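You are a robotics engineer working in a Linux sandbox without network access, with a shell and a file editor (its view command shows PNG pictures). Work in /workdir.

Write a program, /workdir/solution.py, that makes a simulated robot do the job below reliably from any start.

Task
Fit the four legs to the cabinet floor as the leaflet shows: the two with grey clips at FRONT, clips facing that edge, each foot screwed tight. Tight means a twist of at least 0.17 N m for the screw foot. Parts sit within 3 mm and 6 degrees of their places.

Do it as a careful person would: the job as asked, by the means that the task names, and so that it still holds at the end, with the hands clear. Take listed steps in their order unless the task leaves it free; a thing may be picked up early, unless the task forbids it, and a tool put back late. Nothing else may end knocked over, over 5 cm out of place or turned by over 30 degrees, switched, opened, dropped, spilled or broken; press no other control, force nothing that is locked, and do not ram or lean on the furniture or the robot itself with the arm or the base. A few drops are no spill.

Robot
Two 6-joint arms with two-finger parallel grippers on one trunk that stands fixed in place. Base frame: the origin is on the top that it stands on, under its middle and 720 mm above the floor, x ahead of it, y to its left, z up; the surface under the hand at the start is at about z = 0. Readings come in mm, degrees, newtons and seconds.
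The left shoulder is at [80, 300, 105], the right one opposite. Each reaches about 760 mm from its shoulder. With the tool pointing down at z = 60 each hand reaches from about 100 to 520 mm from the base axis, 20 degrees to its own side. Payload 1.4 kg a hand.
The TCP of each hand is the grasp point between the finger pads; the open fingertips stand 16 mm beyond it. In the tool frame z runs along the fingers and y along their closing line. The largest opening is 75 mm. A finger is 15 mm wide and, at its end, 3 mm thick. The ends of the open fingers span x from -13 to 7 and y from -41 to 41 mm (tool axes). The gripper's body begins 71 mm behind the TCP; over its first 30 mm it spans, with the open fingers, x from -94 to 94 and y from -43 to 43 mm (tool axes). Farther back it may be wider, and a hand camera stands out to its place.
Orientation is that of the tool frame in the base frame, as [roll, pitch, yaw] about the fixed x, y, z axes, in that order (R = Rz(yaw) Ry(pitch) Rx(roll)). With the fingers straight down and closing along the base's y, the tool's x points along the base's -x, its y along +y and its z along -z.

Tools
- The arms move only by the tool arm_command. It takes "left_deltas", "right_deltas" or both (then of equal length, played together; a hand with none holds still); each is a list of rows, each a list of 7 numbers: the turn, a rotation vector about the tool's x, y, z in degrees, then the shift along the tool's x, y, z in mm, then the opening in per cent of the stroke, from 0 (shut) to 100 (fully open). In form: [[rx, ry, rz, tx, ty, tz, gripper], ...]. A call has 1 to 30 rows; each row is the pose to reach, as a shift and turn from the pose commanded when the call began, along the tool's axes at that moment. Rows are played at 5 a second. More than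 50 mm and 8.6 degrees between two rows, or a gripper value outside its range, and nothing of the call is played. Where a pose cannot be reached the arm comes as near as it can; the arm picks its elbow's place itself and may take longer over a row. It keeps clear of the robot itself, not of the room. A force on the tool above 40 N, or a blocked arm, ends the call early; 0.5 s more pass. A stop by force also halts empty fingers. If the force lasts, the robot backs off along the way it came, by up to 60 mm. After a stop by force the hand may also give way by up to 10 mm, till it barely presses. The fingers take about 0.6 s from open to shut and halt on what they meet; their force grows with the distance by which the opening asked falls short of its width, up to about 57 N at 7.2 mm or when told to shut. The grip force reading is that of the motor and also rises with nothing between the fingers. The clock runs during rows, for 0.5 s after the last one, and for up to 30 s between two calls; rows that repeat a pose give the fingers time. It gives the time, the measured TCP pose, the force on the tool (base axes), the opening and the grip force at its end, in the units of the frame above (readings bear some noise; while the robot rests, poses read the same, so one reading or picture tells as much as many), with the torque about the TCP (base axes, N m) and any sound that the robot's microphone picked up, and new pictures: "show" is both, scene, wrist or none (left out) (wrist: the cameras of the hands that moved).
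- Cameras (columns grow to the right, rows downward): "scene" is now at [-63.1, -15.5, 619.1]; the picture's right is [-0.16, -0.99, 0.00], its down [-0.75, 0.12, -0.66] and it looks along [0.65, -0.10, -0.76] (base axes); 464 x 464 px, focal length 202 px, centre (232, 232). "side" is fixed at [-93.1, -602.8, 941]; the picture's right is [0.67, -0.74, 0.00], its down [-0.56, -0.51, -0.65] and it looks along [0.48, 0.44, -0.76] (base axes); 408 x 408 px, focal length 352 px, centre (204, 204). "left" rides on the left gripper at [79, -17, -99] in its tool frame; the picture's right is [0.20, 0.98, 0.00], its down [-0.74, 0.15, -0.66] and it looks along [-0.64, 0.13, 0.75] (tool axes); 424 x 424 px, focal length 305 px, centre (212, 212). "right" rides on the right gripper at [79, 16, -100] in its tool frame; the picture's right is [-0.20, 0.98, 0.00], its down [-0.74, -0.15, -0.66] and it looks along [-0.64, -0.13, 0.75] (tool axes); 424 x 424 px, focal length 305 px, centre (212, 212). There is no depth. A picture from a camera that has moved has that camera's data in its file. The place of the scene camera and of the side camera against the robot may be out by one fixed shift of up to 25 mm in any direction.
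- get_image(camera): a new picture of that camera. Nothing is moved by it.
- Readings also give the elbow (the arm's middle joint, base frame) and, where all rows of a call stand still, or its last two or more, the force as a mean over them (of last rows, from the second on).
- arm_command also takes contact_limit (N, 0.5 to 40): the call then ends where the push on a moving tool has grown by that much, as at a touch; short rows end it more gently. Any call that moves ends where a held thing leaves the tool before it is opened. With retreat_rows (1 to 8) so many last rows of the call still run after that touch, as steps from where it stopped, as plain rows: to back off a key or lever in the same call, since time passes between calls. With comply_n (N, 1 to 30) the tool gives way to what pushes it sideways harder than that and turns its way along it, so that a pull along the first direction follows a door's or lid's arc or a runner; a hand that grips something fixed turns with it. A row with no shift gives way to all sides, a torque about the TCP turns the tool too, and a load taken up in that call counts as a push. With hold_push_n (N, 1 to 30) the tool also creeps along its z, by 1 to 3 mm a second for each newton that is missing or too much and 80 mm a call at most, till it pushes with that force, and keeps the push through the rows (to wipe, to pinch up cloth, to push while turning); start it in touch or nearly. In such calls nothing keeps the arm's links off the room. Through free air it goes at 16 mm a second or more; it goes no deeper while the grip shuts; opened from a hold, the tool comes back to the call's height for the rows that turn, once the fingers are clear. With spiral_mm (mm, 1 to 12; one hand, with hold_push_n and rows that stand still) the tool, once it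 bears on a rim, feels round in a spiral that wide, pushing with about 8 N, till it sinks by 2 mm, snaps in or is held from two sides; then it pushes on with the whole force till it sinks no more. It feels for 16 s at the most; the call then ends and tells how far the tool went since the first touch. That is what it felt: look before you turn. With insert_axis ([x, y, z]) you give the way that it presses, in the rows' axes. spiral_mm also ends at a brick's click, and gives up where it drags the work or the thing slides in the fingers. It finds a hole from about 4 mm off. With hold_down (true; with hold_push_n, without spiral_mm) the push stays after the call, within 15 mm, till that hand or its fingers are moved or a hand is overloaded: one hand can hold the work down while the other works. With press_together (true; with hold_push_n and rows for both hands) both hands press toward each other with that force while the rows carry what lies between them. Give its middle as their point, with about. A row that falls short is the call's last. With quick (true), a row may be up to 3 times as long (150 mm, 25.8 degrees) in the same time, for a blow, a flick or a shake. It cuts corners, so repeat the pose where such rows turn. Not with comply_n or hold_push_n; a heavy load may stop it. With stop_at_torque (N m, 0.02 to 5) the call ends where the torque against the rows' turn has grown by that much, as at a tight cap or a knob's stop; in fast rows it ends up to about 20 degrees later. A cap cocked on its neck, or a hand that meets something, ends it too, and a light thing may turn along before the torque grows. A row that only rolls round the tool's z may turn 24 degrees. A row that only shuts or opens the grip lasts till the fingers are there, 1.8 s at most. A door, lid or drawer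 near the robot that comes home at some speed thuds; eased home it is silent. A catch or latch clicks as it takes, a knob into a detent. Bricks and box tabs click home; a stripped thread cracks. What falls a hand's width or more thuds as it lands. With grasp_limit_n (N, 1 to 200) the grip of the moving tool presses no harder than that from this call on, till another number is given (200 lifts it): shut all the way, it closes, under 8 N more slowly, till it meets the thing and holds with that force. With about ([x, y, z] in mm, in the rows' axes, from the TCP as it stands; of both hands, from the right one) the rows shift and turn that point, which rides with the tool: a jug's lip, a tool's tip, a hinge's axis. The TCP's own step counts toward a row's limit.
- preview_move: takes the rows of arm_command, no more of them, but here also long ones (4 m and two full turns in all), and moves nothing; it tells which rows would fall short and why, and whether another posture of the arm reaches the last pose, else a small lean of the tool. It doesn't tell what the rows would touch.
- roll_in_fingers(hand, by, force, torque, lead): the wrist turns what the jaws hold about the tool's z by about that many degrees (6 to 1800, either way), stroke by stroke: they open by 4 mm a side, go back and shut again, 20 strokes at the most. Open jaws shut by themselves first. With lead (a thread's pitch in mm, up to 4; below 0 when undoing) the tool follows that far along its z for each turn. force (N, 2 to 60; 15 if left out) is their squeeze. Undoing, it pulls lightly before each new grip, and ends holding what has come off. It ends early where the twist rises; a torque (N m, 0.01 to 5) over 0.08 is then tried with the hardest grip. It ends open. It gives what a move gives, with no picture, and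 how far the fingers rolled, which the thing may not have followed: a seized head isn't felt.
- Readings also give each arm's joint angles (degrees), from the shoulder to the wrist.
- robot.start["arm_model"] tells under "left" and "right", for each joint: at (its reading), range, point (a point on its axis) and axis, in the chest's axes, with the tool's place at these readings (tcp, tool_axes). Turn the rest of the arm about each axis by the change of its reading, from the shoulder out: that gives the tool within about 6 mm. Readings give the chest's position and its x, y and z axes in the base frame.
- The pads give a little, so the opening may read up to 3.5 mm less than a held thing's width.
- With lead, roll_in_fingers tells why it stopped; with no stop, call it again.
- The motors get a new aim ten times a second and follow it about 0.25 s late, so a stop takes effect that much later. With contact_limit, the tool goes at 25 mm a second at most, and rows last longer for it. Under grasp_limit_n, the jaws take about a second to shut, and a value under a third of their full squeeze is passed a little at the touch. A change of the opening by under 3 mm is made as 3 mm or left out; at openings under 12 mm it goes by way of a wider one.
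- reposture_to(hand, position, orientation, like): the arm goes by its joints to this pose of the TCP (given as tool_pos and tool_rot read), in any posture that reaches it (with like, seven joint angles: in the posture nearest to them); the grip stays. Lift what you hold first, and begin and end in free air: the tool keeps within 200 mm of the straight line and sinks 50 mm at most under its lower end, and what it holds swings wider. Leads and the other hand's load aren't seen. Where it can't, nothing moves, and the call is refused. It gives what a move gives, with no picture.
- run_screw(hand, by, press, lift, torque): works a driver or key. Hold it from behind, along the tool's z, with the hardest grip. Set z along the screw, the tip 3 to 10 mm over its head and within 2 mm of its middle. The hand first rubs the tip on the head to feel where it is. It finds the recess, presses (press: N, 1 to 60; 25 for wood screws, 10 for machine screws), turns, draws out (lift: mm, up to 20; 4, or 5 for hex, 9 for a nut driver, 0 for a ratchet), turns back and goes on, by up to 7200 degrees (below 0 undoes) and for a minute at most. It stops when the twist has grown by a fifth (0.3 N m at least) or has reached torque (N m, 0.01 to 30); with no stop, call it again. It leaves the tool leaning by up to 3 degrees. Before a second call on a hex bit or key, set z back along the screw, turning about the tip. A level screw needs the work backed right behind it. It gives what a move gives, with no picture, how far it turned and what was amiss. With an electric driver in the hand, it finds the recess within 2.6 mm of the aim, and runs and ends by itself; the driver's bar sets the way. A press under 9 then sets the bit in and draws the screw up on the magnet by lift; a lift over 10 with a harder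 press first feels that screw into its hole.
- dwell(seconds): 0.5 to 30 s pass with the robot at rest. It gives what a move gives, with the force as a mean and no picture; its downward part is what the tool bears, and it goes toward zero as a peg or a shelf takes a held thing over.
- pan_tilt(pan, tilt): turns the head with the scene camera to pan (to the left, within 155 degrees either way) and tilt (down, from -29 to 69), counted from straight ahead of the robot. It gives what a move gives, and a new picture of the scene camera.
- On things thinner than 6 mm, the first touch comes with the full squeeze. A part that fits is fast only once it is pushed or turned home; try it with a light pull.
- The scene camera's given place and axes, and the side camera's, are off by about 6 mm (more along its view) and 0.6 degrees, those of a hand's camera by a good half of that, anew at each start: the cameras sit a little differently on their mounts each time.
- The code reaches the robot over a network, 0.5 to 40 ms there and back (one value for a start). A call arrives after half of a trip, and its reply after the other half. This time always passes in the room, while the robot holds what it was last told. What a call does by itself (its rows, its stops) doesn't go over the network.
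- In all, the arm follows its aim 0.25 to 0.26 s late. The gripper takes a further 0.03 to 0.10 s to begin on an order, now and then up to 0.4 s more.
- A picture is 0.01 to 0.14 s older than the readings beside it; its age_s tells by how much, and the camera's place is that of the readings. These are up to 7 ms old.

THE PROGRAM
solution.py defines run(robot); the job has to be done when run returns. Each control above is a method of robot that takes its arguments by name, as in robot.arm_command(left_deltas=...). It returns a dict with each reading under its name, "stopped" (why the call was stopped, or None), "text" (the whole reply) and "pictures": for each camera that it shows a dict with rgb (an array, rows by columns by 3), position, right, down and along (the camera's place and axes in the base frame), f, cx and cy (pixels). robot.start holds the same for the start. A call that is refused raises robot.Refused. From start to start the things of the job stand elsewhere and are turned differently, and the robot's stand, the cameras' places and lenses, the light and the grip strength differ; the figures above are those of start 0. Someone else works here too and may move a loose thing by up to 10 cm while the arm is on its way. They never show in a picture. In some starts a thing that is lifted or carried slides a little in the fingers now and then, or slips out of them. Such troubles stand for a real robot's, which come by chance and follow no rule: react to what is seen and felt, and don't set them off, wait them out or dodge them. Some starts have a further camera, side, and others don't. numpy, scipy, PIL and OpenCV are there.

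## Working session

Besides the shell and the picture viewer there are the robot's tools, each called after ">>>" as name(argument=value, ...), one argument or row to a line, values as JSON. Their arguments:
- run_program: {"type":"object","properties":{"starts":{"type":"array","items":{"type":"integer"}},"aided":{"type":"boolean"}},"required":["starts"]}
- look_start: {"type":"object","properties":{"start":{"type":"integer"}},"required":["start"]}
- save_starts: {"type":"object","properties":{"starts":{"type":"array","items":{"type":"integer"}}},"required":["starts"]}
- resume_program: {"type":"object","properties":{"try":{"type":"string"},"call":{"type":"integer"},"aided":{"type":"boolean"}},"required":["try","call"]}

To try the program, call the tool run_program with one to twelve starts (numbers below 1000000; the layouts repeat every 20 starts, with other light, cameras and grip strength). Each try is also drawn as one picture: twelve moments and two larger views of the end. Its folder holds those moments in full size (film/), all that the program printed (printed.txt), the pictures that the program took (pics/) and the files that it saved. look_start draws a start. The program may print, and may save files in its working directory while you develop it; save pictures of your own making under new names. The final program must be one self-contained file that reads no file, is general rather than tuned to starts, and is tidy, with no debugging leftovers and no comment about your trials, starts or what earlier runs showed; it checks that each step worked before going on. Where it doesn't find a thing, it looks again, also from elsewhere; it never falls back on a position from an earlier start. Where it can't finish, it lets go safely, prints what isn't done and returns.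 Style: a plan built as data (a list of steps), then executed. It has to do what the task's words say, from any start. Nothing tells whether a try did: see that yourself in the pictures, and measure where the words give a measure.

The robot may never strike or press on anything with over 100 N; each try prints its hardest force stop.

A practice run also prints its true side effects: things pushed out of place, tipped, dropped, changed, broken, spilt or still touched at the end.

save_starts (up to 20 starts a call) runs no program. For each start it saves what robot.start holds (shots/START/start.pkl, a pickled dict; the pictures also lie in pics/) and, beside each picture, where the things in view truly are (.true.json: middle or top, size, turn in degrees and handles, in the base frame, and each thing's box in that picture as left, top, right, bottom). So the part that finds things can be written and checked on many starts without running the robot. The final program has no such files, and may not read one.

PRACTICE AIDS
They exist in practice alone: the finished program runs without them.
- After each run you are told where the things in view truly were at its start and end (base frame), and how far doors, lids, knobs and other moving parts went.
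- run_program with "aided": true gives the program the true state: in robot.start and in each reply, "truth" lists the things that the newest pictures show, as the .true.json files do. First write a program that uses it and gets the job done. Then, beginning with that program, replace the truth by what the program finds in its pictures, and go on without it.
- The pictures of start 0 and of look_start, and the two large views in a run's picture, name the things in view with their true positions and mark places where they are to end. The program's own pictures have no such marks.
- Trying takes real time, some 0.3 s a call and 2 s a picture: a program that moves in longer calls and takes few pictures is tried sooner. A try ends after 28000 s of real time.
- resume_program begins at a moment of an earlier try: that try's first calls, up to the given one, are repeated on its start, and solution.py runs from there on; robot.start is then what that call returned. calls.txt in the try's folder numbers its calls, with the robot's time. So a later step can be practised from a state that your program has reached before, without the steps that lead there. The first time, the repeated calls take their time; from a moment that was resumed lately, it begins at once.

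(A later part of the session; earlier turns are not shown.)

View /workdir/runs/022_start104/film.png

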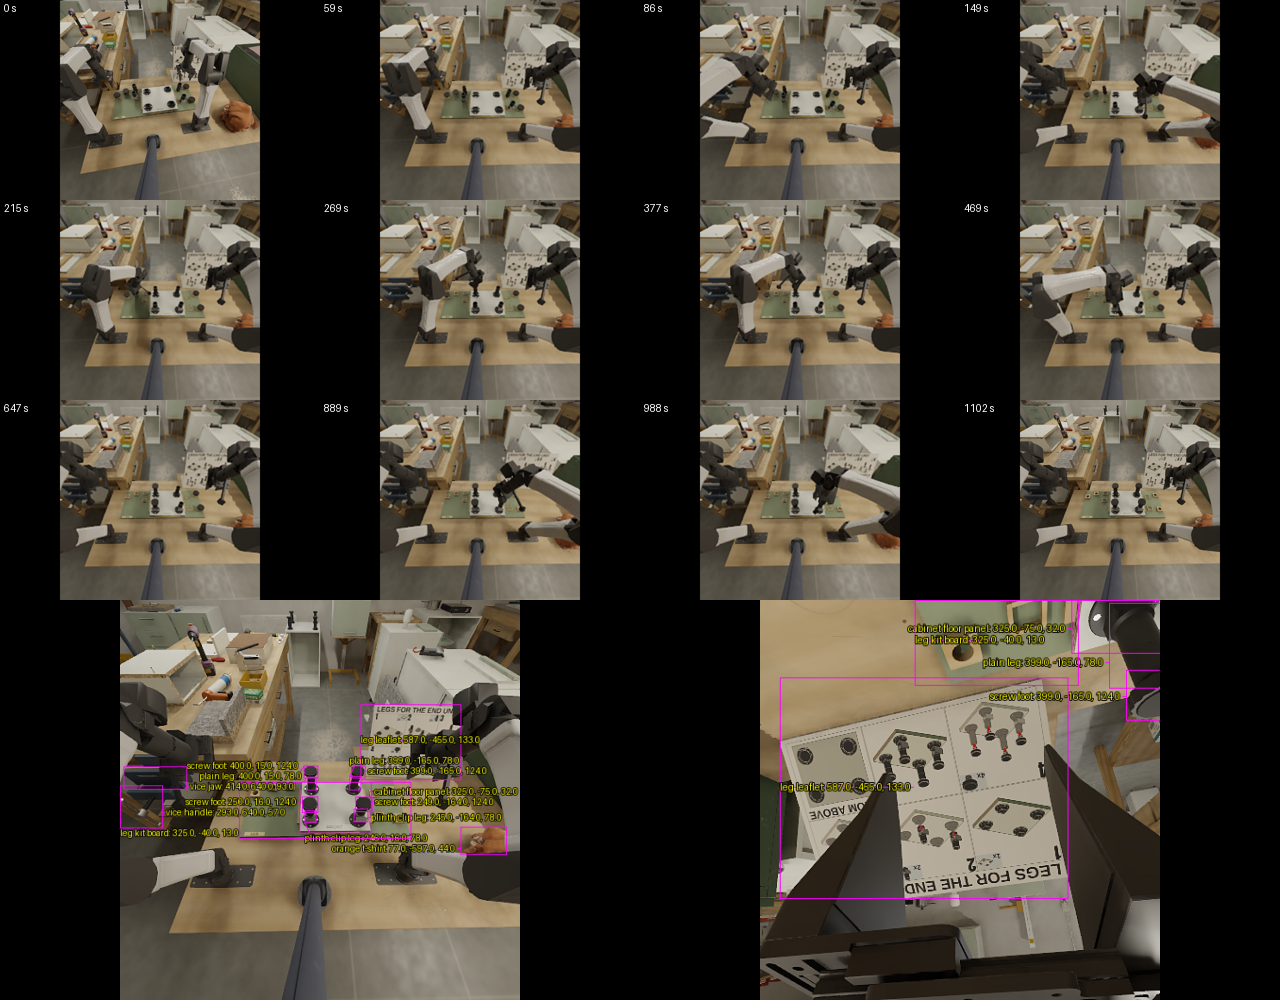

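>>> run_program(
  starts=[110,111,112,113,114,115,116,117,118,119],
  aided=false,
)

```text
start 110: the program ran to its end; ended at 1118 s after 566 calls; force stops 0; side effects: none; picture: runs/023_start110/film.png
truly, at the start (base frame, mm): plinth clip leg middle [345.0, 108.0, 57.0], turned -90.0 degrees; plinth clip leg middle [265.0, -257.0, 57.0], turned -90.0 degrees; plain leg middle [425.0, 108.0, 57.0], turned -90.0 degrees; plain leg middle [385.0, -257.0, 57.0], turned -90.0 degrees; screw foot middle [420.0, 186.0, 33.0], turned -90.0 degrees; screw foot middle [400.0, -330.0, 33.0], turned -90.0 degrees; screw foot middle [389.0, 255.0, 33.0], turned -90.0 degrees; screw foot middle [260.0, -330.0, 33.0], turned -90.0 degrees; leg leaflet middle [592.0, -452.0, 133.0], turned -95.0 degrees; cabinet floor panel middle [325.0, -75.0, 32.0], turned -90.0 degrees; leg kit board middle [325.0, -40.0, 13.0], turned -90.0 degrees; vice jaw middle [414.0, 640.0, 93.0], slid to -2.0 (shut -2.0, open 55.0); worktop end piece middle [720.0, 450.0, 194.0], turned 0.0 degrees; vice handle middle [293.0, 640.0, 57.0], turned to 0.0 degrees (shut 0.0, open 4900.0); orange t-shirt middle [77.0, -597.0, 44.0], its own corners (two of the hem, then the upper outer ends) [[-17.0, -605.0, 3.0], [87.0, -579.0, 2.0], [-4.0, -726.0, 12.0], [8.0, -538.0, 1.0]], the middle of its top edge [187.0, -629.0, 5.0], 12% lying open
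truly, at the end (base frame, mm): plinth clip leg middle [246.0, 16.0, 78.0], turned -91.0 degrees; plinth clip leg middle [245.0, -164.0, 78.0], turned -92.0 degrees; plain leg middle [401.0, 14.0, 78.0], turned -90.0 degrees; plain leg middle [399.0, -166.0, 78.0], turned -92.0 degrees; screw foot middle [401.0, 14.0, 124.0], turned 170.0 degrees; screw foot middle [399.0, -166.0, 124.0], turned -72.0 degrees; screw foot middle [251.0, 16.0, 124.0], turned -141.0 degrees; screw foot middle [249.0, -164.0, 124.0], turned -82.0 degrees; cabinet floor panel middle [325.0, -75.0, 32.0], turned -90.0 degrees; leg kit board middle [325.0, -40.0, 13.0], turned -90.0 degrees; leg leaflet middle [592.0, -452.0, 133.0], turned -95.0 degrees; vice handle middle [293.0, 640.0, 57.0], turned to 0.0 degrees (shut 0.0, open 4900.0); vice jaw middle [414.0, 640.0, 93.0], slid to -2.0 (shut -2.0, open 55.0); orange t-shirt middle [77.0, -597.0, 44.0], its own corners (two of the hem, then the upper outer ends) [[-17.0, -605.0, 3.0], [87.0, -579.0, 2.0], [-4.0, -726.0, 12.0], [8.0, -538.0, 1.0]], the middle of its top edge [187.0, -629.0, 5.0], 12% lying open
truly, parts that move: vice jaw slides from -2 (shut) to 55 (open) mm: -2 at the start, -2 to -2 on the way, -2 at the end; vice handle turns from 0 (shut) to 4900 (open) degrees: 0 at the start, 0 to 0 on the way, 0 at the end
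All four legs are fitted and their feet are tight.

start 111: the program ran to its end; ended at 1064 s after 552 calls; force stops 0; side effects: none; picture: runs/023_start111/film.png
truly, at the start (base frame, mm): plinth clip leg middle [345.0, 108.0, 57.0], turned -90.0 degrees; plinth clip leg middle [265.0, -257.0, 57.0], turned -90.0 degrees; plain leg middle [425.0, 108.0, 57.0], turned -90.0 degrees; plain leg middle [385.0, -257.0, 57.0], turned -90.0 degrees; screw foot middle [420.0, 186.0, 33.0], turned -90.0 degrees; screw foot middle [400.0, -330.0, 33.0], turned -90.0 degrees; screw foot middle [389.0, 255.0, 33.0], turned -90.0 degrees; screw foot middle [260.0, -330.0, 33.0], turned -90.0 degrees; leg leaflet middle [576.0, -449.0, 133.0], turned -91.0 degrees; cabinet floor panel middle [325.0, -75.0, 32.0], turned -90.0 degrees; leg kit board middle [325.0, -40.0, 13.0], turned -90.0 degrees; vice jaw middle [414.0, 640.0, 93.0], slid to -2.0 (shut -2.0, open 55.0); worktop end piece middle [720.0, 450.0, 194.0], turned 0.0 degrees; vice handle middle [293.0, 640.0, 57.0], turned to 0.0 degrees (shut 0.0, open 4900.0); orange t-shirt middle [77.0, -597.0, 44.0], its own corners (two of the hem, then the upper outer ends) [[-17.0, -605.0, 3.0], [87.0, -579.0, 2.0], [-4.0, -726.0, 12.0], [8.0, -538.0, 1.0]], the middle of its top edge [187.0, -629.0, 5.0], 12% lying open
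truly, at the end (base frame, mm): plinth clip leg middle [246.0, 16.0, 78.0], turned -92.0 degrees; plinth clip leg middle [245.0, -164.0, 78.0], turned -91.0 degrees; plain leg middle [401.0, 15.0, 78.0], turned -91.0 degrees; plain leg middle [399.0, -165.0, 78.0], turned -91.0 degrees; screw foot middle [401.0, 15.0, 124.0], turned 169.0 degrees; screw foot middle [399.0, -165.0, 124.0], turned -72.0 degrees; screw foot middle [251.0, 16.0, 124.0], turned -132.0 degrees; screw foot middle [249.0, -164.0, 124.0], turned -81.0 degrees; cabinet floor panel middle [325.0, -75.0, 32.0], turned -90.0 degrees; leg leaflet middle [576.0, -449.0, 133.0], turned -91.0 degrees; leg kit board middle [325.0, -40.0, 13.0], turned -90.0 degrees; vice handle middle [293.0, 640.0, 57.0], turned to 0.0 degrees (shut 0.0, open 4900.0); orange t-shirt middle [77.0, -597.0, 44.0], its own corners (two of the hem, then the upper outer ends) [[-17.0, -605.0, 3.0], [87.0, -579.0, 2.0], [-4.0, -726.0, 12.0], [8.0, -538.0, 1.0]], the middle of its top edge [187.0, -629.0, 5.0], 12% lying open; vice jaw middle [414.0, 640.0, 93.0], slid to -2.0 (shut -2.0, open 55.0)
truly, parts that move: vice jaw slides from -2 (shut) to 55 (open) mm: -2 at the start, -2 to -2 on the way, -2 at the end; vice handle turns from 0 (shut) to 4900 (open) degrees: 0 at the start, 0 to 0 on the way, 0 at the end
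All four legs are fitted and their feet are tight.

start 112: the program ran to its end; ended at 1067 s after 544 calls; force stops 0; side effects: none; picture: runs/023_start112/film.png
truly, at the start (base frame, mm): plinth clip leg middle [345.0, 108.0, 57.0], turned -90.0 degrees; plinth clip leg middle [265.0, -257.0, 57.0], turned -90.0 degrees; plain leg middle [425.0, 108.0, 57.0], turned -90.0 degrees; plain leg middle [385.0, -257.0, 57.0], turned -90.0 degrees; screw foot middle [420.0, 186.0, 33.0], turned -90.0 degrees; screw foot middle [400.0, -330.0, 33.0], turned -90.0 degrees; screw foot middle [389.0, 255.0, 33.0], turned -90.0 degrees; screw foot middle [260.0, -330.0, 33.0], turned -90.0 degrees; leg leaflet middle [600.0, -441.0, 133.0], turned -94.0 degrees; cabinet floor panel middle [325.0, -75.0, 32.0], turned -90.0 degrees; leg kit board middle [325.0, -40.0, 13.0], turned -90.0 degrees; vice jaw middle [414.0, 640.0, 93.0], slid to -2.0 (shut -2.0, open 55.0); worktop end piece middle [720.0, 450.0, 194.0], turned 0.0 degrees; vice handle middle [293.0, 640.0, 57.0], turned to 0.0 degrees (shut 0.0, open 4900.0); orange t-shirt middle [77.0, -597.0, 44.0], its own corners (two of the hem, then the upper outer ends) [[-17.0, -605.0, 3.0], [87.0, -579.0, 2.0], [-4.0, -726.0, 12.0], [8.0, -538.0, 1.0]], the middle of its top edge [187.0, -629.0, 5.0], 12% lying open
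truly, at the end (base frame, mm): plinth clip leg middle [246.0, 16.0, 78.0], turned -91.0 degrees; plinth clip leg middle [245.0, -164.0, 78.0], turned -92.0 degrees; plain leg middle [401.0, 15.0, 78.0], turned -91.0 degrees; plain leg middle [399.0, -165.0, 78.0], turned -92.0 degrees; screw foot middle [401.0, 15.0, 124.0], turned 169.0 degrees; screw foot middle [399.0, -165.0, 124.0], turned -62.0 degrees; screw foot middle [251.0, 16.0, 124.0], turned -151.0 degrees; screw foot middle [249.0, -164.0, 124.0], turned -82.0 degrees; cabinet floor panel middle [325.0, -75.0, 32.0], turned -90.0 degrees; leg kit board middle [325.0, -40.0, 13.0], turned -90.0 degrees; vice handle middle [293.0, 640.0, 57.0], turned to 0.0 degrees (shut 0.0, open 4900.0); leg leaflet middle [600.0, -441.0, 133.0], turned -94.0 degrees; vice jaw middle [414.0, 640.0, 93.0], slid to -2.0 (shut -2.0, open 55.0); orange t-shirt middle [77.0, -597.0, 44.0], its own corners (two of the hem, then the upper outer ends) [[-17.0, -605.0, 3.0], [87.0, -579.0, 2.0], [-4.0, -726.0, 12.0], [8.0, -538.0, 1.0]], the middle of its top edge [187.0, -629.0, 5.0], 12% lying open
truly, parts that move: vice jaw slides from -2 (shut) to 55 (open) mm: -2 at the start, -2 to -2 on the way, -2 at the end; vice handle turns from 0 (shut) to 4900 (open) degrees: 0 at the start, 0 to 0 on the way, 0 at the end
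All four legs are fitted and their feet are tight.

start 113: the program ran to its end; ended at 1068 s after 557 calls; force stops 0; side effects: none; picture: runs/023_start113/film.png
truly, at the start (base frame, mm): plinth clip leg middle [345.0, 108.0, 57.0], turned -90.0 degrees; plinth clip leg middle [265.0, -257.0, 57.0], turned -90.0 degrees; plain leg middle [425.0, 108.0, 57.0], turned -90.0 degrees; plain leg middle [385.0, -257.0, 57.0], turned -90.0 degrees; screw foot middle [420.0, 186.0, 33.0], turned -90.0 degrees; screw foot middle [400.0, -330.0, 33.0], turned -90.0 degrees; screw foot middle [389.0, 255.0, 33.0], turned -90.0 degrees; screw foot middle [260.0, -330.0, 33.0], turned -90.0 degrees; leg leaflet middle [612.0, -439.0, 133.0], turned -90.0 degrees; cabinet floor panel middle [325.0, -75.0, 32.0], turned -90.0 degrees; leg kit board middle [325.0, -40.0, 13.0], turned -90.0 degrees; vice jaw middle [414.0, 640.0, 93.0], slid to -2.0 (shut -2.0, open 55.0); worktop end piece middle [720.0, 450.0, 194.0], turned 0.0 degrees; vice handle middle [293.0, 640.0, 57.0], turned to 0.0 degrees (shut 0.0, open 4900.0); orange t-shirt middle [77.0, -597.0, 44.0], its own corners (two of the hem, then the upper outer ends) [[-17.0, -605.0, 3.0], [87.0, -579.0, 2.0], [-4.0, -726.0, 12.0], [8.0, -538.0, 1.0]], the middle of its top edge [187.0, -629.0, 5.0], 12% lying open
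truly, at the end (base frame, mm): plinth clip leg middle [246.0, 16.0, 78.0], turned -92.0 degrees; plinth clip leg middle [245.0, -164.0, 78.0], turned -91.0 degrees; plain leg middle [400.0, 15.0, 78.0], turned -92.0 degrees; plain leg middle [399.0, -165.0, 78.0], turned -91.0 degrees; screw foot middle [400.0, 15.0, 124.0], turned 168.0 degrees; screw foot middle [399.0, -165.0, 124.0], turned -61.0 degrees; screw foot middle [250.0, 15.0, 124.0], turned -151.0 degrees; screw foot middle [249.0, -164.0, 124.0], turned -31.0 degrees; cabinet floor panel middle [325.0, -75.0, 32.0], turned -90.0 degrees; leg kit board middle [325.0, -40.0, 13.0], turned -90.0 degrees; vice handle middle [293.0, 640.0, 57.0], turned to 0.0 degrees (shut 0.0, open 4900.0); orange t-shirt middle [77.0, -597.0, 44.0], its own corners (two of the hem, then the upper outer ends) [[-17.0, -605.0, 3.0], [87.0, -579.0, 2.0], [-4.0, -726.0, 12.0], [8.0, -538.0, 1.0]], the middle of its top edge [187.0, -629.0, 5.0], 12% lying open; vice jaw middle [414.0, 640.0, 93.0], slid to -2.0 (shut -2.0, open 55.0); leg leaflet middle [612.0, -439.0, 133.0], turned -90.0 degrees
truly, parts that move: vice jaw slides from -2 (shut) to 55 (open) mm: -2 at the start, -2 to -2 on the way, -2 at the end; vice handle turns from 0 (shut) to 4900 (open) degrees: 0 at the start, 0 to 0 on the way, 0 at the end
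All four legs are fitted and their feet are tight.

start 114: the program ran to its end; ended at 1190 s after 608 calls; force stops 0; side effects: none; picture: runs/023_start114/film.png
truly, at the start (base frame, mm): plinth clip leg middle [345.0, 108.0, 57.0], turned -90.0 degrees; plinth clip leg middle [265.0, -257.0, 57.0], turned -90.0 degrees; plain leg middle [425.0, 108.0, 57.0], turned -90.0 degrees; plain leg middle [385.0, -257.0, 57.0], turned -90.0 degrees; screw foot middle [420.0, 186.0, 33.0], turned -90.0 degrees; screw foot middle [400.0, -330.0, 33.0], turned -90.0 degrees; screw foot middle [389.0, 255.0, 33.0], turned -90.0 degrees; screw foot middle [260.0, -330.0, 33.0], turned -90.0 degrees; leg leaflet middle [597.0, -462.0, 133.0], turned -88.0 degrees; cabinet floor panel middle [325.0, -75.0, 32.0], turned -90.0 degrees; leg kit board middle [325.0, -40.0, 13.0], turned -90.0 degrees; vice jaw middle [414.0, 640.0, 93.0], slid to -2.0 (shut -2.0, open 55.0); worktop end piece middle [720.0, 450.0, 194.0], turned 0.0 degrees; vice handle middle [293.0, 640.0, 57.0], turned to 0.0 degrees (shut 0.0, open 4900.0); orange t-shirt middle [77.0, -597.0, 44.0], its own corners (two of the hem, then the upper outer ends) [[-17.0, -605.0, 3.0], [87.0, -579.0, 2.0], [-4.0, -726.0, 12.0], [8.0, -538.0, 1.0]], the middle of its top edge [187.0, -629.0, 5.0], 12% lying open
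truly, at the end (base frame, mm): plinth clip leg middle [246.0, 16.0, 78.0], turned -91.0 degrees; plinth clip leg middle [245.0, -164.0, 78.0], turned -91.0 degrees; plain leg middle [400.0, 15.0, 78.0], turned -91.0 degrees; plain leg middle [400.0, -165.0, 78.0], turned -92.0 degrees; screw foot middle [400.0, 15.0, 124.0], turned 170.0 degrees; screw foot middle [400.0, -165.0, 124.0], turned -61.0 degrees; screw foot middle [250.0, 16.0, 124.0], turned 128.0 degrees; screw foot middle [250.0, -164.0, 124.0], turned -92.0 degrees; cabinet floor panel middle [325.0, -75.0, 32.0], turned -90.0 degrees; vice handle middle [293.0, 640.0, 57.0], turned to 0.0 degrees (shut 0.0, open 4900.0); leg kit board middle [325.0, -40.0, 13.0], turned -90.0 degrees; vice jaw middle [414.0, 640.0, 93.0], slid to -2.0 (shut -2.0, open 55.0); orange t-shirt middle [77.0, -597.0, 44.0], its own corners (two of the hem, then the upper outer ends) [[-17.0, -605.0, 3.0], [87.0, -579.0, 2.0], [-4.0, -726.0, 12.0], [8.0, -538.0, 1.0]], the middle of its top edge [187.0, -629.0, 5.0], 12% lying open; leg leaflet middle [597.0, -462.0, 133.0], turned -88.0 degrees
truly, parts that move: vice jaw slides from -2 (shut) to 55 (open) mm: -2 at the start, -2 to -2 on the way, -2 at the end; vice handle turns from 0 (shut) to 4900 (open) degrees: 0 at the start, 0 to 0 on the way, 0 at the end
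set the foot on the front left leg: the foot slipped out of the left hand
set the foot on the front left leg: the foot slipped out of the left hand
All four legs are fitted and their feet are tight.

start 115: the program ran to its end; ended at 1088 s after 558 calls; force stops 0; side effects: none; picture: runs/023_start115/film.png
truly, at the start (base frame, mm): plinth clip leg middle [345.0, 108.0, 57.0], turned -90.0 degrees; plinth clip leg middle [265.0, -257.0, 57.0], turned -90.0 degrees; plain leg middle [425.0, 108.0, 57.0], turned -90.0 degrees; plain leg middle [385.0, -257.0, 57.0], turned -90.0 degrees; screw foot middle [420.0, 186.0, 33.0], turned -90.0 degrees; screw foot middle [400.0, -330.0, 33.0], turned -90.0 degrees; screw foot middle [389.0, 255.0, 33.0], turned -90.0 degrees; screw foot middle [260.0, -330.0, 33.0], turned -90.0 degrees; cabinet floor panel middle [325.0, -75.0, 32.0], turned -90.0 degrees; leg leaflet middle [613.0, -450.0, 133.0], turned -91.0 degrees; leg kit board middle [325.0, -40.0, 13.0], turned -90.0 degrees; vice jaw middle [414.0, 640.0, 93.0], slid to -2.0 (shut -2.0, open 55.0); worktop end piece middle [720.0, 450.0, 194.0], turned 0.0 degrees; vice handle middle [293.0, 640.0, 57.0], turned to 0.0 degrees (shut 0.0, open 4900.0); orange t-shirt middle [77.0, -597.0, 44.0], its own corners (two of the hem, then the upper outer ends) [[-17.0, -605.0, 3.0], [87.0, -579.0, 2.0], [-4.0, -726.0, 12.0], [8.0, -538.0, 1.0]], the middle of its top edge [187.0, -629.0, 5.0], 12% lying open
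truly, at the end (base frame, mm): plinth clip leg middle [246.0, 16.0, 78.0], turned -92.0 degrees; plinth clip leg middle [245.0, -164.0, 78.0], turned -91.0 degrees; plain leg middle [400.0, 15.0, 78.0], turned -91.0 degrees; plain leg middle [400.0, -165.0, 78.0], turned -92.0 degrees; screw foot middle [400.0, 15.0, 124.0], turned 169.0 degrees; screw foot middle [400.0, -165.0, 124.0], turned -73.0 degrees; screw foot middle [250.0, 16.0, 124.0], turned -152.0 degrees; screw foot middle [250.0, -164.0, 124.0], turned -30.0 degrees; cabinet floor panel middle [325.0, -75.0, 32.0], turned -90.0 degrees; vice handle middle [293.0, 640.0, 57.0], turned to 0.0 degrees (shut 0.0, open 4900.0); leg kit board middle [325.0, -40.0, 13.0], turned -90.0 degrees; vice jaw middle [414.0, 640.0, 93.0], slid to -2.0 (shut -2.0, open 55.0); orange t-shirt middle [77.0, -597.0, 44.0], its own corners (two of the hem, then the upper outer ends) [[-17.0, -605.0, 3.0], [87.0, -579.0, 2.0], [-4.0, -726.0, 12.0], [8.0, -538.0, 1.0]], the middle of its top edge [187.0, -629.0, 5.0], 12% lying open; leg leaflet middle [613.0, -450.0, 133.0], turned -91.0 degrees
truly, parts that move: vice jaw slides from -2 (shut) to 55 (open) mm: -2 at the start, -2 to -2 on the way, -2 at the end; vice handle turns from 0 (shut) to 4900 (open) degrees: 0 at the start, 0 to 0 on the way, 0 at the end
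All four legs are fitted and their feet are tight.

start 116: the program ran to its end; ended at 1105 s after 575 calls; force stops 0; side effects: none; picture: runs/023_start116/film.png
truly, at the start (base frame, mm): plinth clip leg middle [345.0, 108.0, 57.0], turned -90.0 degrees; plinth clip leg middle [265.0, -257.0, 57.0], turned -90.0 degrees; plain leg middle [425.0, 108.0, 57.0], turned -90.0 degrees; plain leg middle [385.0, -257.0, 57.0], turned -90.0 degrees; screw foot middle [420.0, 186.0, 33.0], turned -90.0 degrees; screw foot middle [400.0, -330.0, 33.0], turned -90.0 degrees; screw foot middle [389.0, 255.0, 33.0], turned -90.0 degrees; screw foot middle [260.0, -330.0, 33.0], turned -90.0 degrees; leg leaflet middle [590.0, -435.0, 133.0], turned -90.0 degrees; cabinet floor panel middle [325.0, -75.0, 32.0], turned -90.0 degrees; leg kit board middle [325.0, -40.0, 13.0], turned -90.0 degrees; vice jaw middle [414.0, 640.0, 93.0], slid to -2.0 (shut -2.0, open 55.0); worktop end piece middle [720.0, 450.0, 194.0], turned 0.0 degrees; vice handle middle [293.0, 640.0, 57.0], turned to 0.0 degrees (shut 0.0, open 4900.0); orange t-shirt middle [77.0, -597.0, 44.0], its own corners (two of the hem, then the upper outer ends) [[-17.0, -605.0, 3.0], [87.0, -579.0, 2.0], [-4.0, -726.0, 12.0], [8.0, -538.0, 1.0]], the middle of its top edge [187.0, -629.0, 5.0], 12% lying open
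truly, at the end (base frame, mm): plinth clip leg middle [246.0, 16.0, 78.0], turned -91.0 degrees; plinth clip leg middle [245.0, -164.0, 78.0], turned -91.0 degrees; plain leg middle [401.0, 14.0, 78.0], turned -91.0 degrees; plain leg middle [399.0, -166.0, 78.0], turned -92.0 degrees; screw foot middle [401.0, 14.0, 124.0], turned 171.0 degrees; screw foot middle [399.0, -166.0, 124.0], turned -61.0 degrees; screw foot middle [251.0, 16.0, 124.0], turned -146.0 degrees; screw foot middle [249.0, -164.0, 124.0], turned -91.0 degrees; cabinet floor panel middle [325.0, -75.0, 32.0], turned -90.0 degrees; leg kit board middle [325.0, -40.0, 13.0], turned -90.0 degrees; leg leaflet middle [590.0, -435.0, 133.0], turned -90.0 degrees; vice handle middle [293.0, 640.0, 57.0], turned to 0.0 degrees (shut 0.0, open 4900.0); vice jaw middle [414.0, 640.0, 93.0], slid to -2.0 (shut -2.0, open 55.0); orange t-shirt middle [77.0, -597.0, 44.0], its own corners (two of the hem, then the upper outer ends) [[-17.0, -605.0, 3.0], [87.0, -579.0, 2.0], [-4.0, -726.0, 12.0], [8.0, -538.0, 1.0]], the middle of its top edge [187.0, -629.0, 5.0], 12% lying open
truly, parts that move: vice jaw slides from -2 (shut) to 55 (open) mm: -2 at the start, -2 to -2 on the way, -2 at the end; vice handle turns from 0 (shut) to 4900 (open) degrees: 0 at the start, 0 to 0 on the way, 0 at the end
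set the foot on the front left leg: the foot slipped out of the left hand
All four legs are fitted and their feet are tight.

start 117: the program ran to its end; ended at 1068 s after 550 calls; force stops 0; side effects: none; picture: runs/023_start117/film.png
truly, at the start (base frame, mm): plinth clip leg middle [345.0, 108.0, 57.0], turned -90.0 degrees; plinth clip leg middle [265.0, -257.0, 57.0], turned -90.0 degrees; plain leg middle [425.0, 108.0, 57.0], turned -90.0 degrees; plain leg middle [385.0, -257.0, 57.0], turned -90.0 degrees; screw foot middle [420.0, 186.0, 33.0], turned -90.0 degrees; screw foot middle [400.0, -330.0, 33.0], turned -90.0 degrees; screw foot middle [389.0, 255.0, 33.0], turned -90.0 degrees; screw foot middle [260.0, -330.0, 33.0], turned -90.0 degrees; leg leaflet middle [604.0, -438.0, 133.0], turned -94.0 degrees; cabinet floor panel middle [325.0, -75.0, 32.0], turned -90.0 degrees; leg kit board middle [325.0, -40.0, 13.0], turned -90.0 degrees; vice jaw middle [414.0, 640.0, 93.0], slid to -2.0 (shut -2.0, open 55.0); worktop end piece middle [720.0, 450.0, 194.0], turned 0.0 degrees; vice handle middle [293.0, 640.0, 57.0], turned to 0.0 degrees (shut 0.0, open 4900.0); orange t-shirt middle [77.0, -597.0, 44.0], its own corners (two of the hem, then the upper outer ends) [[-17.0, -605.0, 3.0], [87.0, -579.0, 2.0], [-4.0, -726.0, 12.0], [8.0, -538.0, 1.0]], the middle of its top edge [187.0, -629.0, 5.0], 12% lying open
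truly, at the end (base frame, mm): plinth clip leg middle [246.0, 16.0, 78.0], turned -91.0 degrees; plinth clip leg middle [245.0, -164.0, 78.0], turned -92.0 degrees; plain leg middle [400.0, 15.0, 78.0], turned -91.0 degrees; plain leg middle [399.0, -165.0, 78.0], turned -91.0 degrees; screw foot middle [400.0, 15.0, 124.0], turned 169.0 degrees; screw foot middle [399.0, -165.0, 124.0], turned -61.0 degrees; screw foot middle [251.0, 16.0, 124.0], turned -131.0 degrees; screw foot middle [249.0, -164.0, 124.0], turned -81.0 degrees; cabinet floor panel middle [325.0, -75.0, 32.0], turned -90.0 degrees; leg kit board middle [325.0, -40.0, 13.0], turned -90.0 degrees; vice handle middle [293.0, 640.0, 57.0], turned to 0.0 degrees (shut 0.0, open 4900.0); leg leaflet middle [604.0, -438.0, 133.0], turned -94.0 degrees; vice jaw middle [414.0, 640.0, 93.0], slid to -2.0 (shut -2.0, open 55.0); orange t-shirt middle [77.0, -597.0, 44.0], its own corners (two of the hem, then the upper outer ends) [[-17.0, -605.0, 3.0], [87.0, -579.0, 2.0], [-4.0, -726.0, 12.0], [8.0, -538.0, 1.0]], the middle of its top edge [187.0, -629.0, 5.0], 12% lying open
truly, parts that move: vice jaw slides from -2 (shut) to 55 (open) mm: -2 at the start, -2 to -2 on the way, -2 at the end; vice handle turns from 0 (shut) to 4900 (open) degrees: 0 at the start, 0 to 0 on the way, 0 at the end
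All four legs are fitted and their feet are tight.

start 118: the program ran to its end; ended at 1065 s after 555 calls; force stops 0; side effects: none; picture: runs/023_start118/film.png
truly, at the start (base frame, mm): plinth clip leg middle [345.0, 108.0, 57.0], turned -90.0 degrees; plinth clip leg middle [265.0, -257.0, 57.0], turned -90.0 degrees; plain leg middle [425.0, 108.0, 57.0], turned -90.0 degrees; plain leg middle [385.0, -257.0, 57.0], turned -90.0 degrees; screw foot middle [420.0, 186.0, 33.0], turned -90.0 degrees; screw foot middle [400.0, -330.0, 33.0], turned -90.0 degrees; screw foot middle [389.0, 255.0, 33.0], turned -90.0 degrees; screw foot middle [260.0, -330.0, 33.0], turned -90.0 degrees; leg leaflet middle [593.0, -435.0, 133.0], turned -95.0 degrees; cabinet floor panel middle [325.0, -75.0, 32.0], turned -90.0 degrees; leg kit board middle [325.0, -40.0, 13.0], turned -90.0 degrees; vice jaw middle [414.0, 640.0, 93.0], slid to -2.0 (shut -2.0, open 55.0); worktop end piece middle [720.0, 450.0, 194.0], turned 0.0 degrees; vice handle middle [293.0, 640.0, 57.0], turned to 0.0 degrees (shut 0.0, open 4900.0); orange t-shirt middle [77.0, -597.0, 44.0], its own corners (two of the hem, then the upper outer ends) [[-17.0, -605.0, 3.0], [87.0, -579.0, 2.0], [-4.0, -726.0, 12.0], [8.0, -538.0, 1.0]], the middle of its top edge [187.0, -629.0, 5.0], 12% lying open
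truly, at the end (base frame, mm): plinth clip leg middle [246.0, 16.0, 78.0], turned -91.0 degrees; plinth clip leg middle [245.0, -164.0, 78.0], turned -91.0 degrees; plain leg middle [401.0, 15.0, 78.0], turned -92.0 degrees; plain leg middle [399.0, -166.0, 78.0], turned -91.0 degrees; screw foot middle [401.0, 15.0, 124.0], turned 169.0 degrees; screw foot middle [399.0, -166.0, 124.0], turned -72.0 degrees; screw foot middle [251.0, 16.0, 124.0], turned -151.0 degrees; screw foot middle [249.0, -164.0, 124.0], turned -81.0 degrees; cabinet floor panel middle [325.0, -75.0, 32.0], turned -90.0 degrees; leg leaflet middle [593.0, -435.0, 133.0], turned -95.0 degrees; vice handle middle [293.0, 640.0, 57.0], turned to 0.0 degrees (shut 0.0, open 4900.0); leg kit board middle [325.0, -40.0, 13.0], turned -90.0 degrees; vice jaw middle [414.0, 640.0, 93.0], slid to -2.0 (shut -2.0, open 55.0); orange t-shirt middle [77.0, -597.0, 44.0], its own corners (two of the hem, then the upper outer ends) [[-17.0, -605.0, 3.0], [87.0, -579.0, 2.0], [-4.0, -726.0, 12.0], [8.0, -538.0, 1.0]], the middle of its top edge [187.0, -629.0, 5.0], 12% lying open
truly, parts that move: vice jaw slides from -2 (shut) to 55 (open) mm: -2 at the start, -2 to -2 on the way, -2 at the end; vice handle turns from 0 (shut) to 4900 (open) degrees: 0 at the start, 0 to 0 on the way, 0 at the end
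All four legs are fitted and their feet are tight.

start 119: the program ran to its end; ended at 1096 s after 559 calls; force stops 0; side effects: none; picture: runs/023_start119/film.png
truly, at the start (base frame, mm): plinth clip leg middle [345.0, 108.0, 57.0], turned -90.0 degrees; plinth clip leg middle [265.0, -257.0, 57.0], turned -90.0 degrees; plain leg middle [425.0, 108.0, 57.0], turned -90.0 degrees; plain leg middle [385.0, -257.0, 57.0], turned -90.0 degrees; screw foot middle [420.0, 186.0, 33.0], turned -90.0 degrees; screw foot middle [400.0, -330.0, 33.0], turned -90.0 degrees; screw foot middle [389.0, 255.0, 33.0], turned -90.0 degrees; screw foot middle [260.0, -330.0, 33.0], turned -90.0 degrees; leg leaflet middle [598.0, -458.0, 133.0], turned -88.0 degrees; cabinet floor panel middle [325.0, -75.0, 32.0], turned -90.0 degrees; leg kit board middle [325.0, -40.0, 13.0], turned -90.0 degrees; vice jaw middle [414.0, 640.0, 93.0], slid to -2.0 (shut -2.0, open 55.0); worktop end piece middle [720.0, 450.0, 194.0], turned 0.0 degrees; vice handle middle [293.0, 640.0, 57.0], turned to 0.0 degrees (shut 0.0, open 4900.0); orange t-shirt middle [77.0, -597.0, 44.0], its own corners (two of the hem, then the upper outer ends) [[-17.0, -605.0, 3.0], [87.0, -579.0, 2.0], [-4.0, -726.0, 12.0], [8.0, -538.0, 1.0]], the middle of its top edge [187.0, -629.0, 5.0], 12% lying open
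truly, at the end (base frame, mm): plinth clip leg middle [246.0, 15.0, 78.0], turned -91.0 degrees; plinth clip leg middle [245.0, -164.0, 78.0], turned -92.0 degrees; plain leg middle [400.0, 15.0, 78.0], turned -91.0 degrees; plain leg middle [399.0, -165.0, 78.0], turned -92.0 degrees; screw foot middle [400.0, 15.0, 124.0], turned -86.0 degrees; screw foot middle [399.0, -165.0, 124.0], turned -61.0 degrees; screw foot middle [250.0, 15.0, 124.0], turned -141.0 degrees; screw foot middle [249.0, -165.0, 124.0], turned -23.0 degrees; cabinet floor panel middle [325.0, -75.0, 32.0], turned -90.0 degrees; leg kit board middle [325.0, -40.0, 13.0], turned -90.0 degrees; vice handle middle [293.0, 640.0, 57.0], turned to 0.0 degrees (shut 0.0, open 4900.0); vice jaw middle [414.0, 640.0, 93.0], slid to -2.0 (shut -2.0, open 55.0); orange t-shirt middle [77.0, -597.0, 44.0], its own corners (two of the hem, then the upper outer ends) [[-17.0, -605.0, 3.0], [87.0, -579.0, 2.0], [-4.0, -726.0, 12.0], [8.0, -538.0, 1.0]], the middle of its top edge [187.0, -629.0, 5.0], 12% lying open; leg leaflet middle [598.0, -458.0, 133.0], turned -88.0 degrees
truly, parts that move: vice jaw slides from -2 (shut) to 55 (open) mm: -2 at the start, -2 to -2 on the way, -2 at the end; vice handle turns from 0 (shut) to 4900 (open) degrees: 0 at the start, 0 to 0 on the way, 0 at the end
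set the foot on the rear left leg: the foot slipped out of the left hand
All four legs are fitted and their feet are tight.
```

```bash
cd /workdir && cmp solution.py runs/023_start114/solution.py && cmp solution.py runs/022_start100/solution.py && echo "same file" ; python3 -m py_compile solution.py && echo compiles; grep -c -E "open\(|pickle|json|truth" solution.py; for d in runs/023_start*; do echo "== $d"; cat $d/printed.txt; done; ls runs/023_start114/film
```

```text
same file
compiles
0
== runs/023_start110
All four legs are fitted and their feet are tight.
== runs/023_start111
All four legs are fitted and their feet are tight.
== runs/023_start112
All four legs are fitted and their feet are tight.
== runs/023_start113
All four legs are fitted and their feet are tight.
== runs/023_start114
set the foot on the front left leg: the foot slipped out of the left hand
set the foot on the front left leg: the foot slipped out of the left hand
All four legs are fitted and their feet are tight.
== runs/023_start115
All four legs are fitted and their feet are tight.
== runs/023_start116
set the foot on the front left leg: the foot slipped out of the left hand
All four legs are fitted and their feet are tight.
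== runs/023_start117
All four legs are fitted and their feet are tight.
== runs/023_start118
All four legs are fitted and their feet are tight.
== runs/023_start119
set the foot on the rear left leg: the foot slipped out of the left hand
All four legs are fitted and their feet are tight.
00_0s.png
01_42s.png
02_95s.png
03_136s.png
04_194s.png
05_269s.png
06_421s.png
07_584s.png
08_761s.png
09_889s.png
10_1041s.png
11_1190s.png
```

View /workdir/runs/023_start114/film.png

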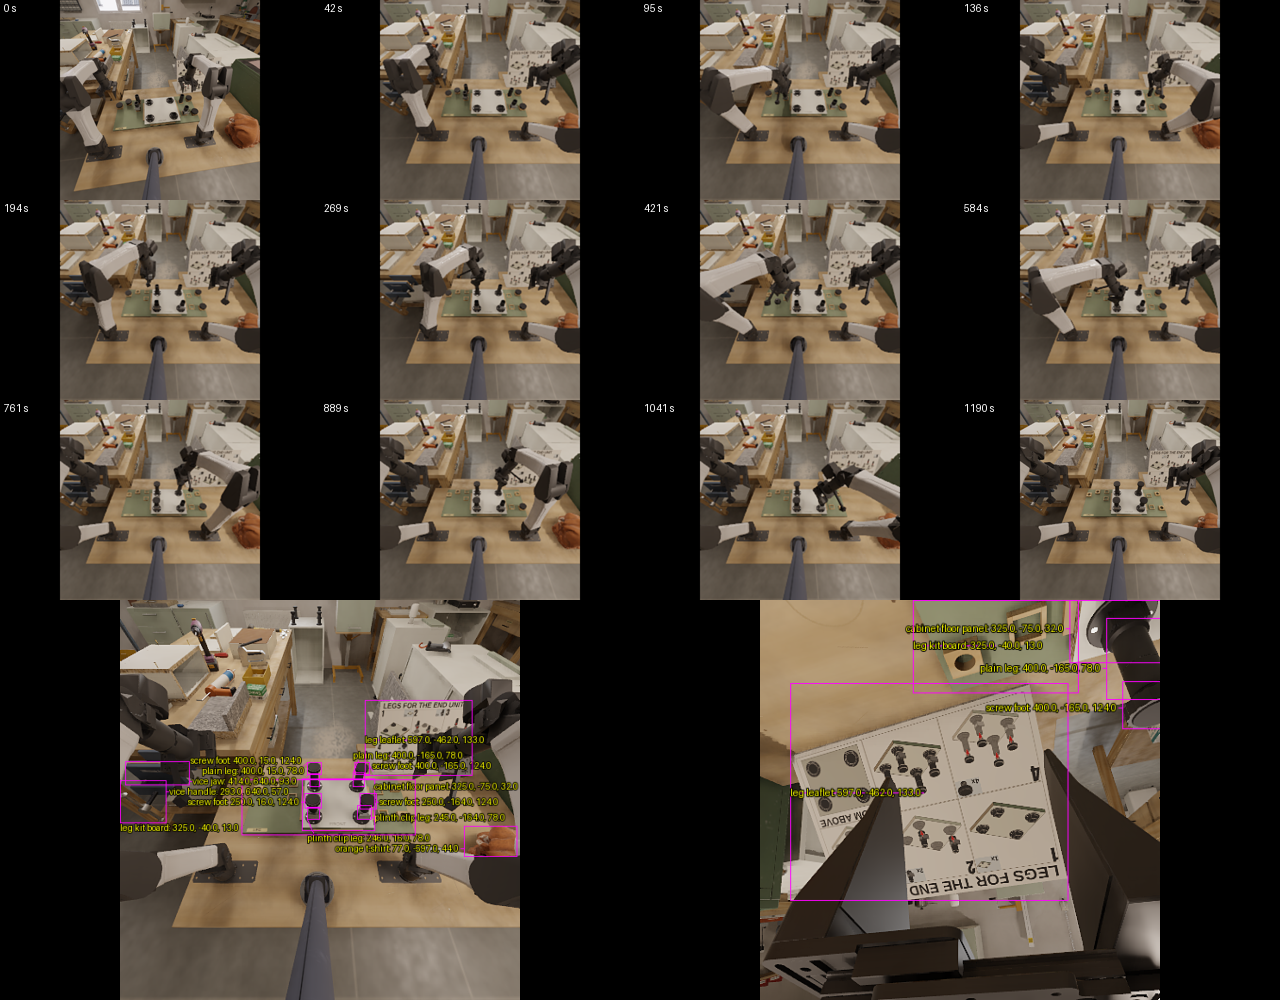

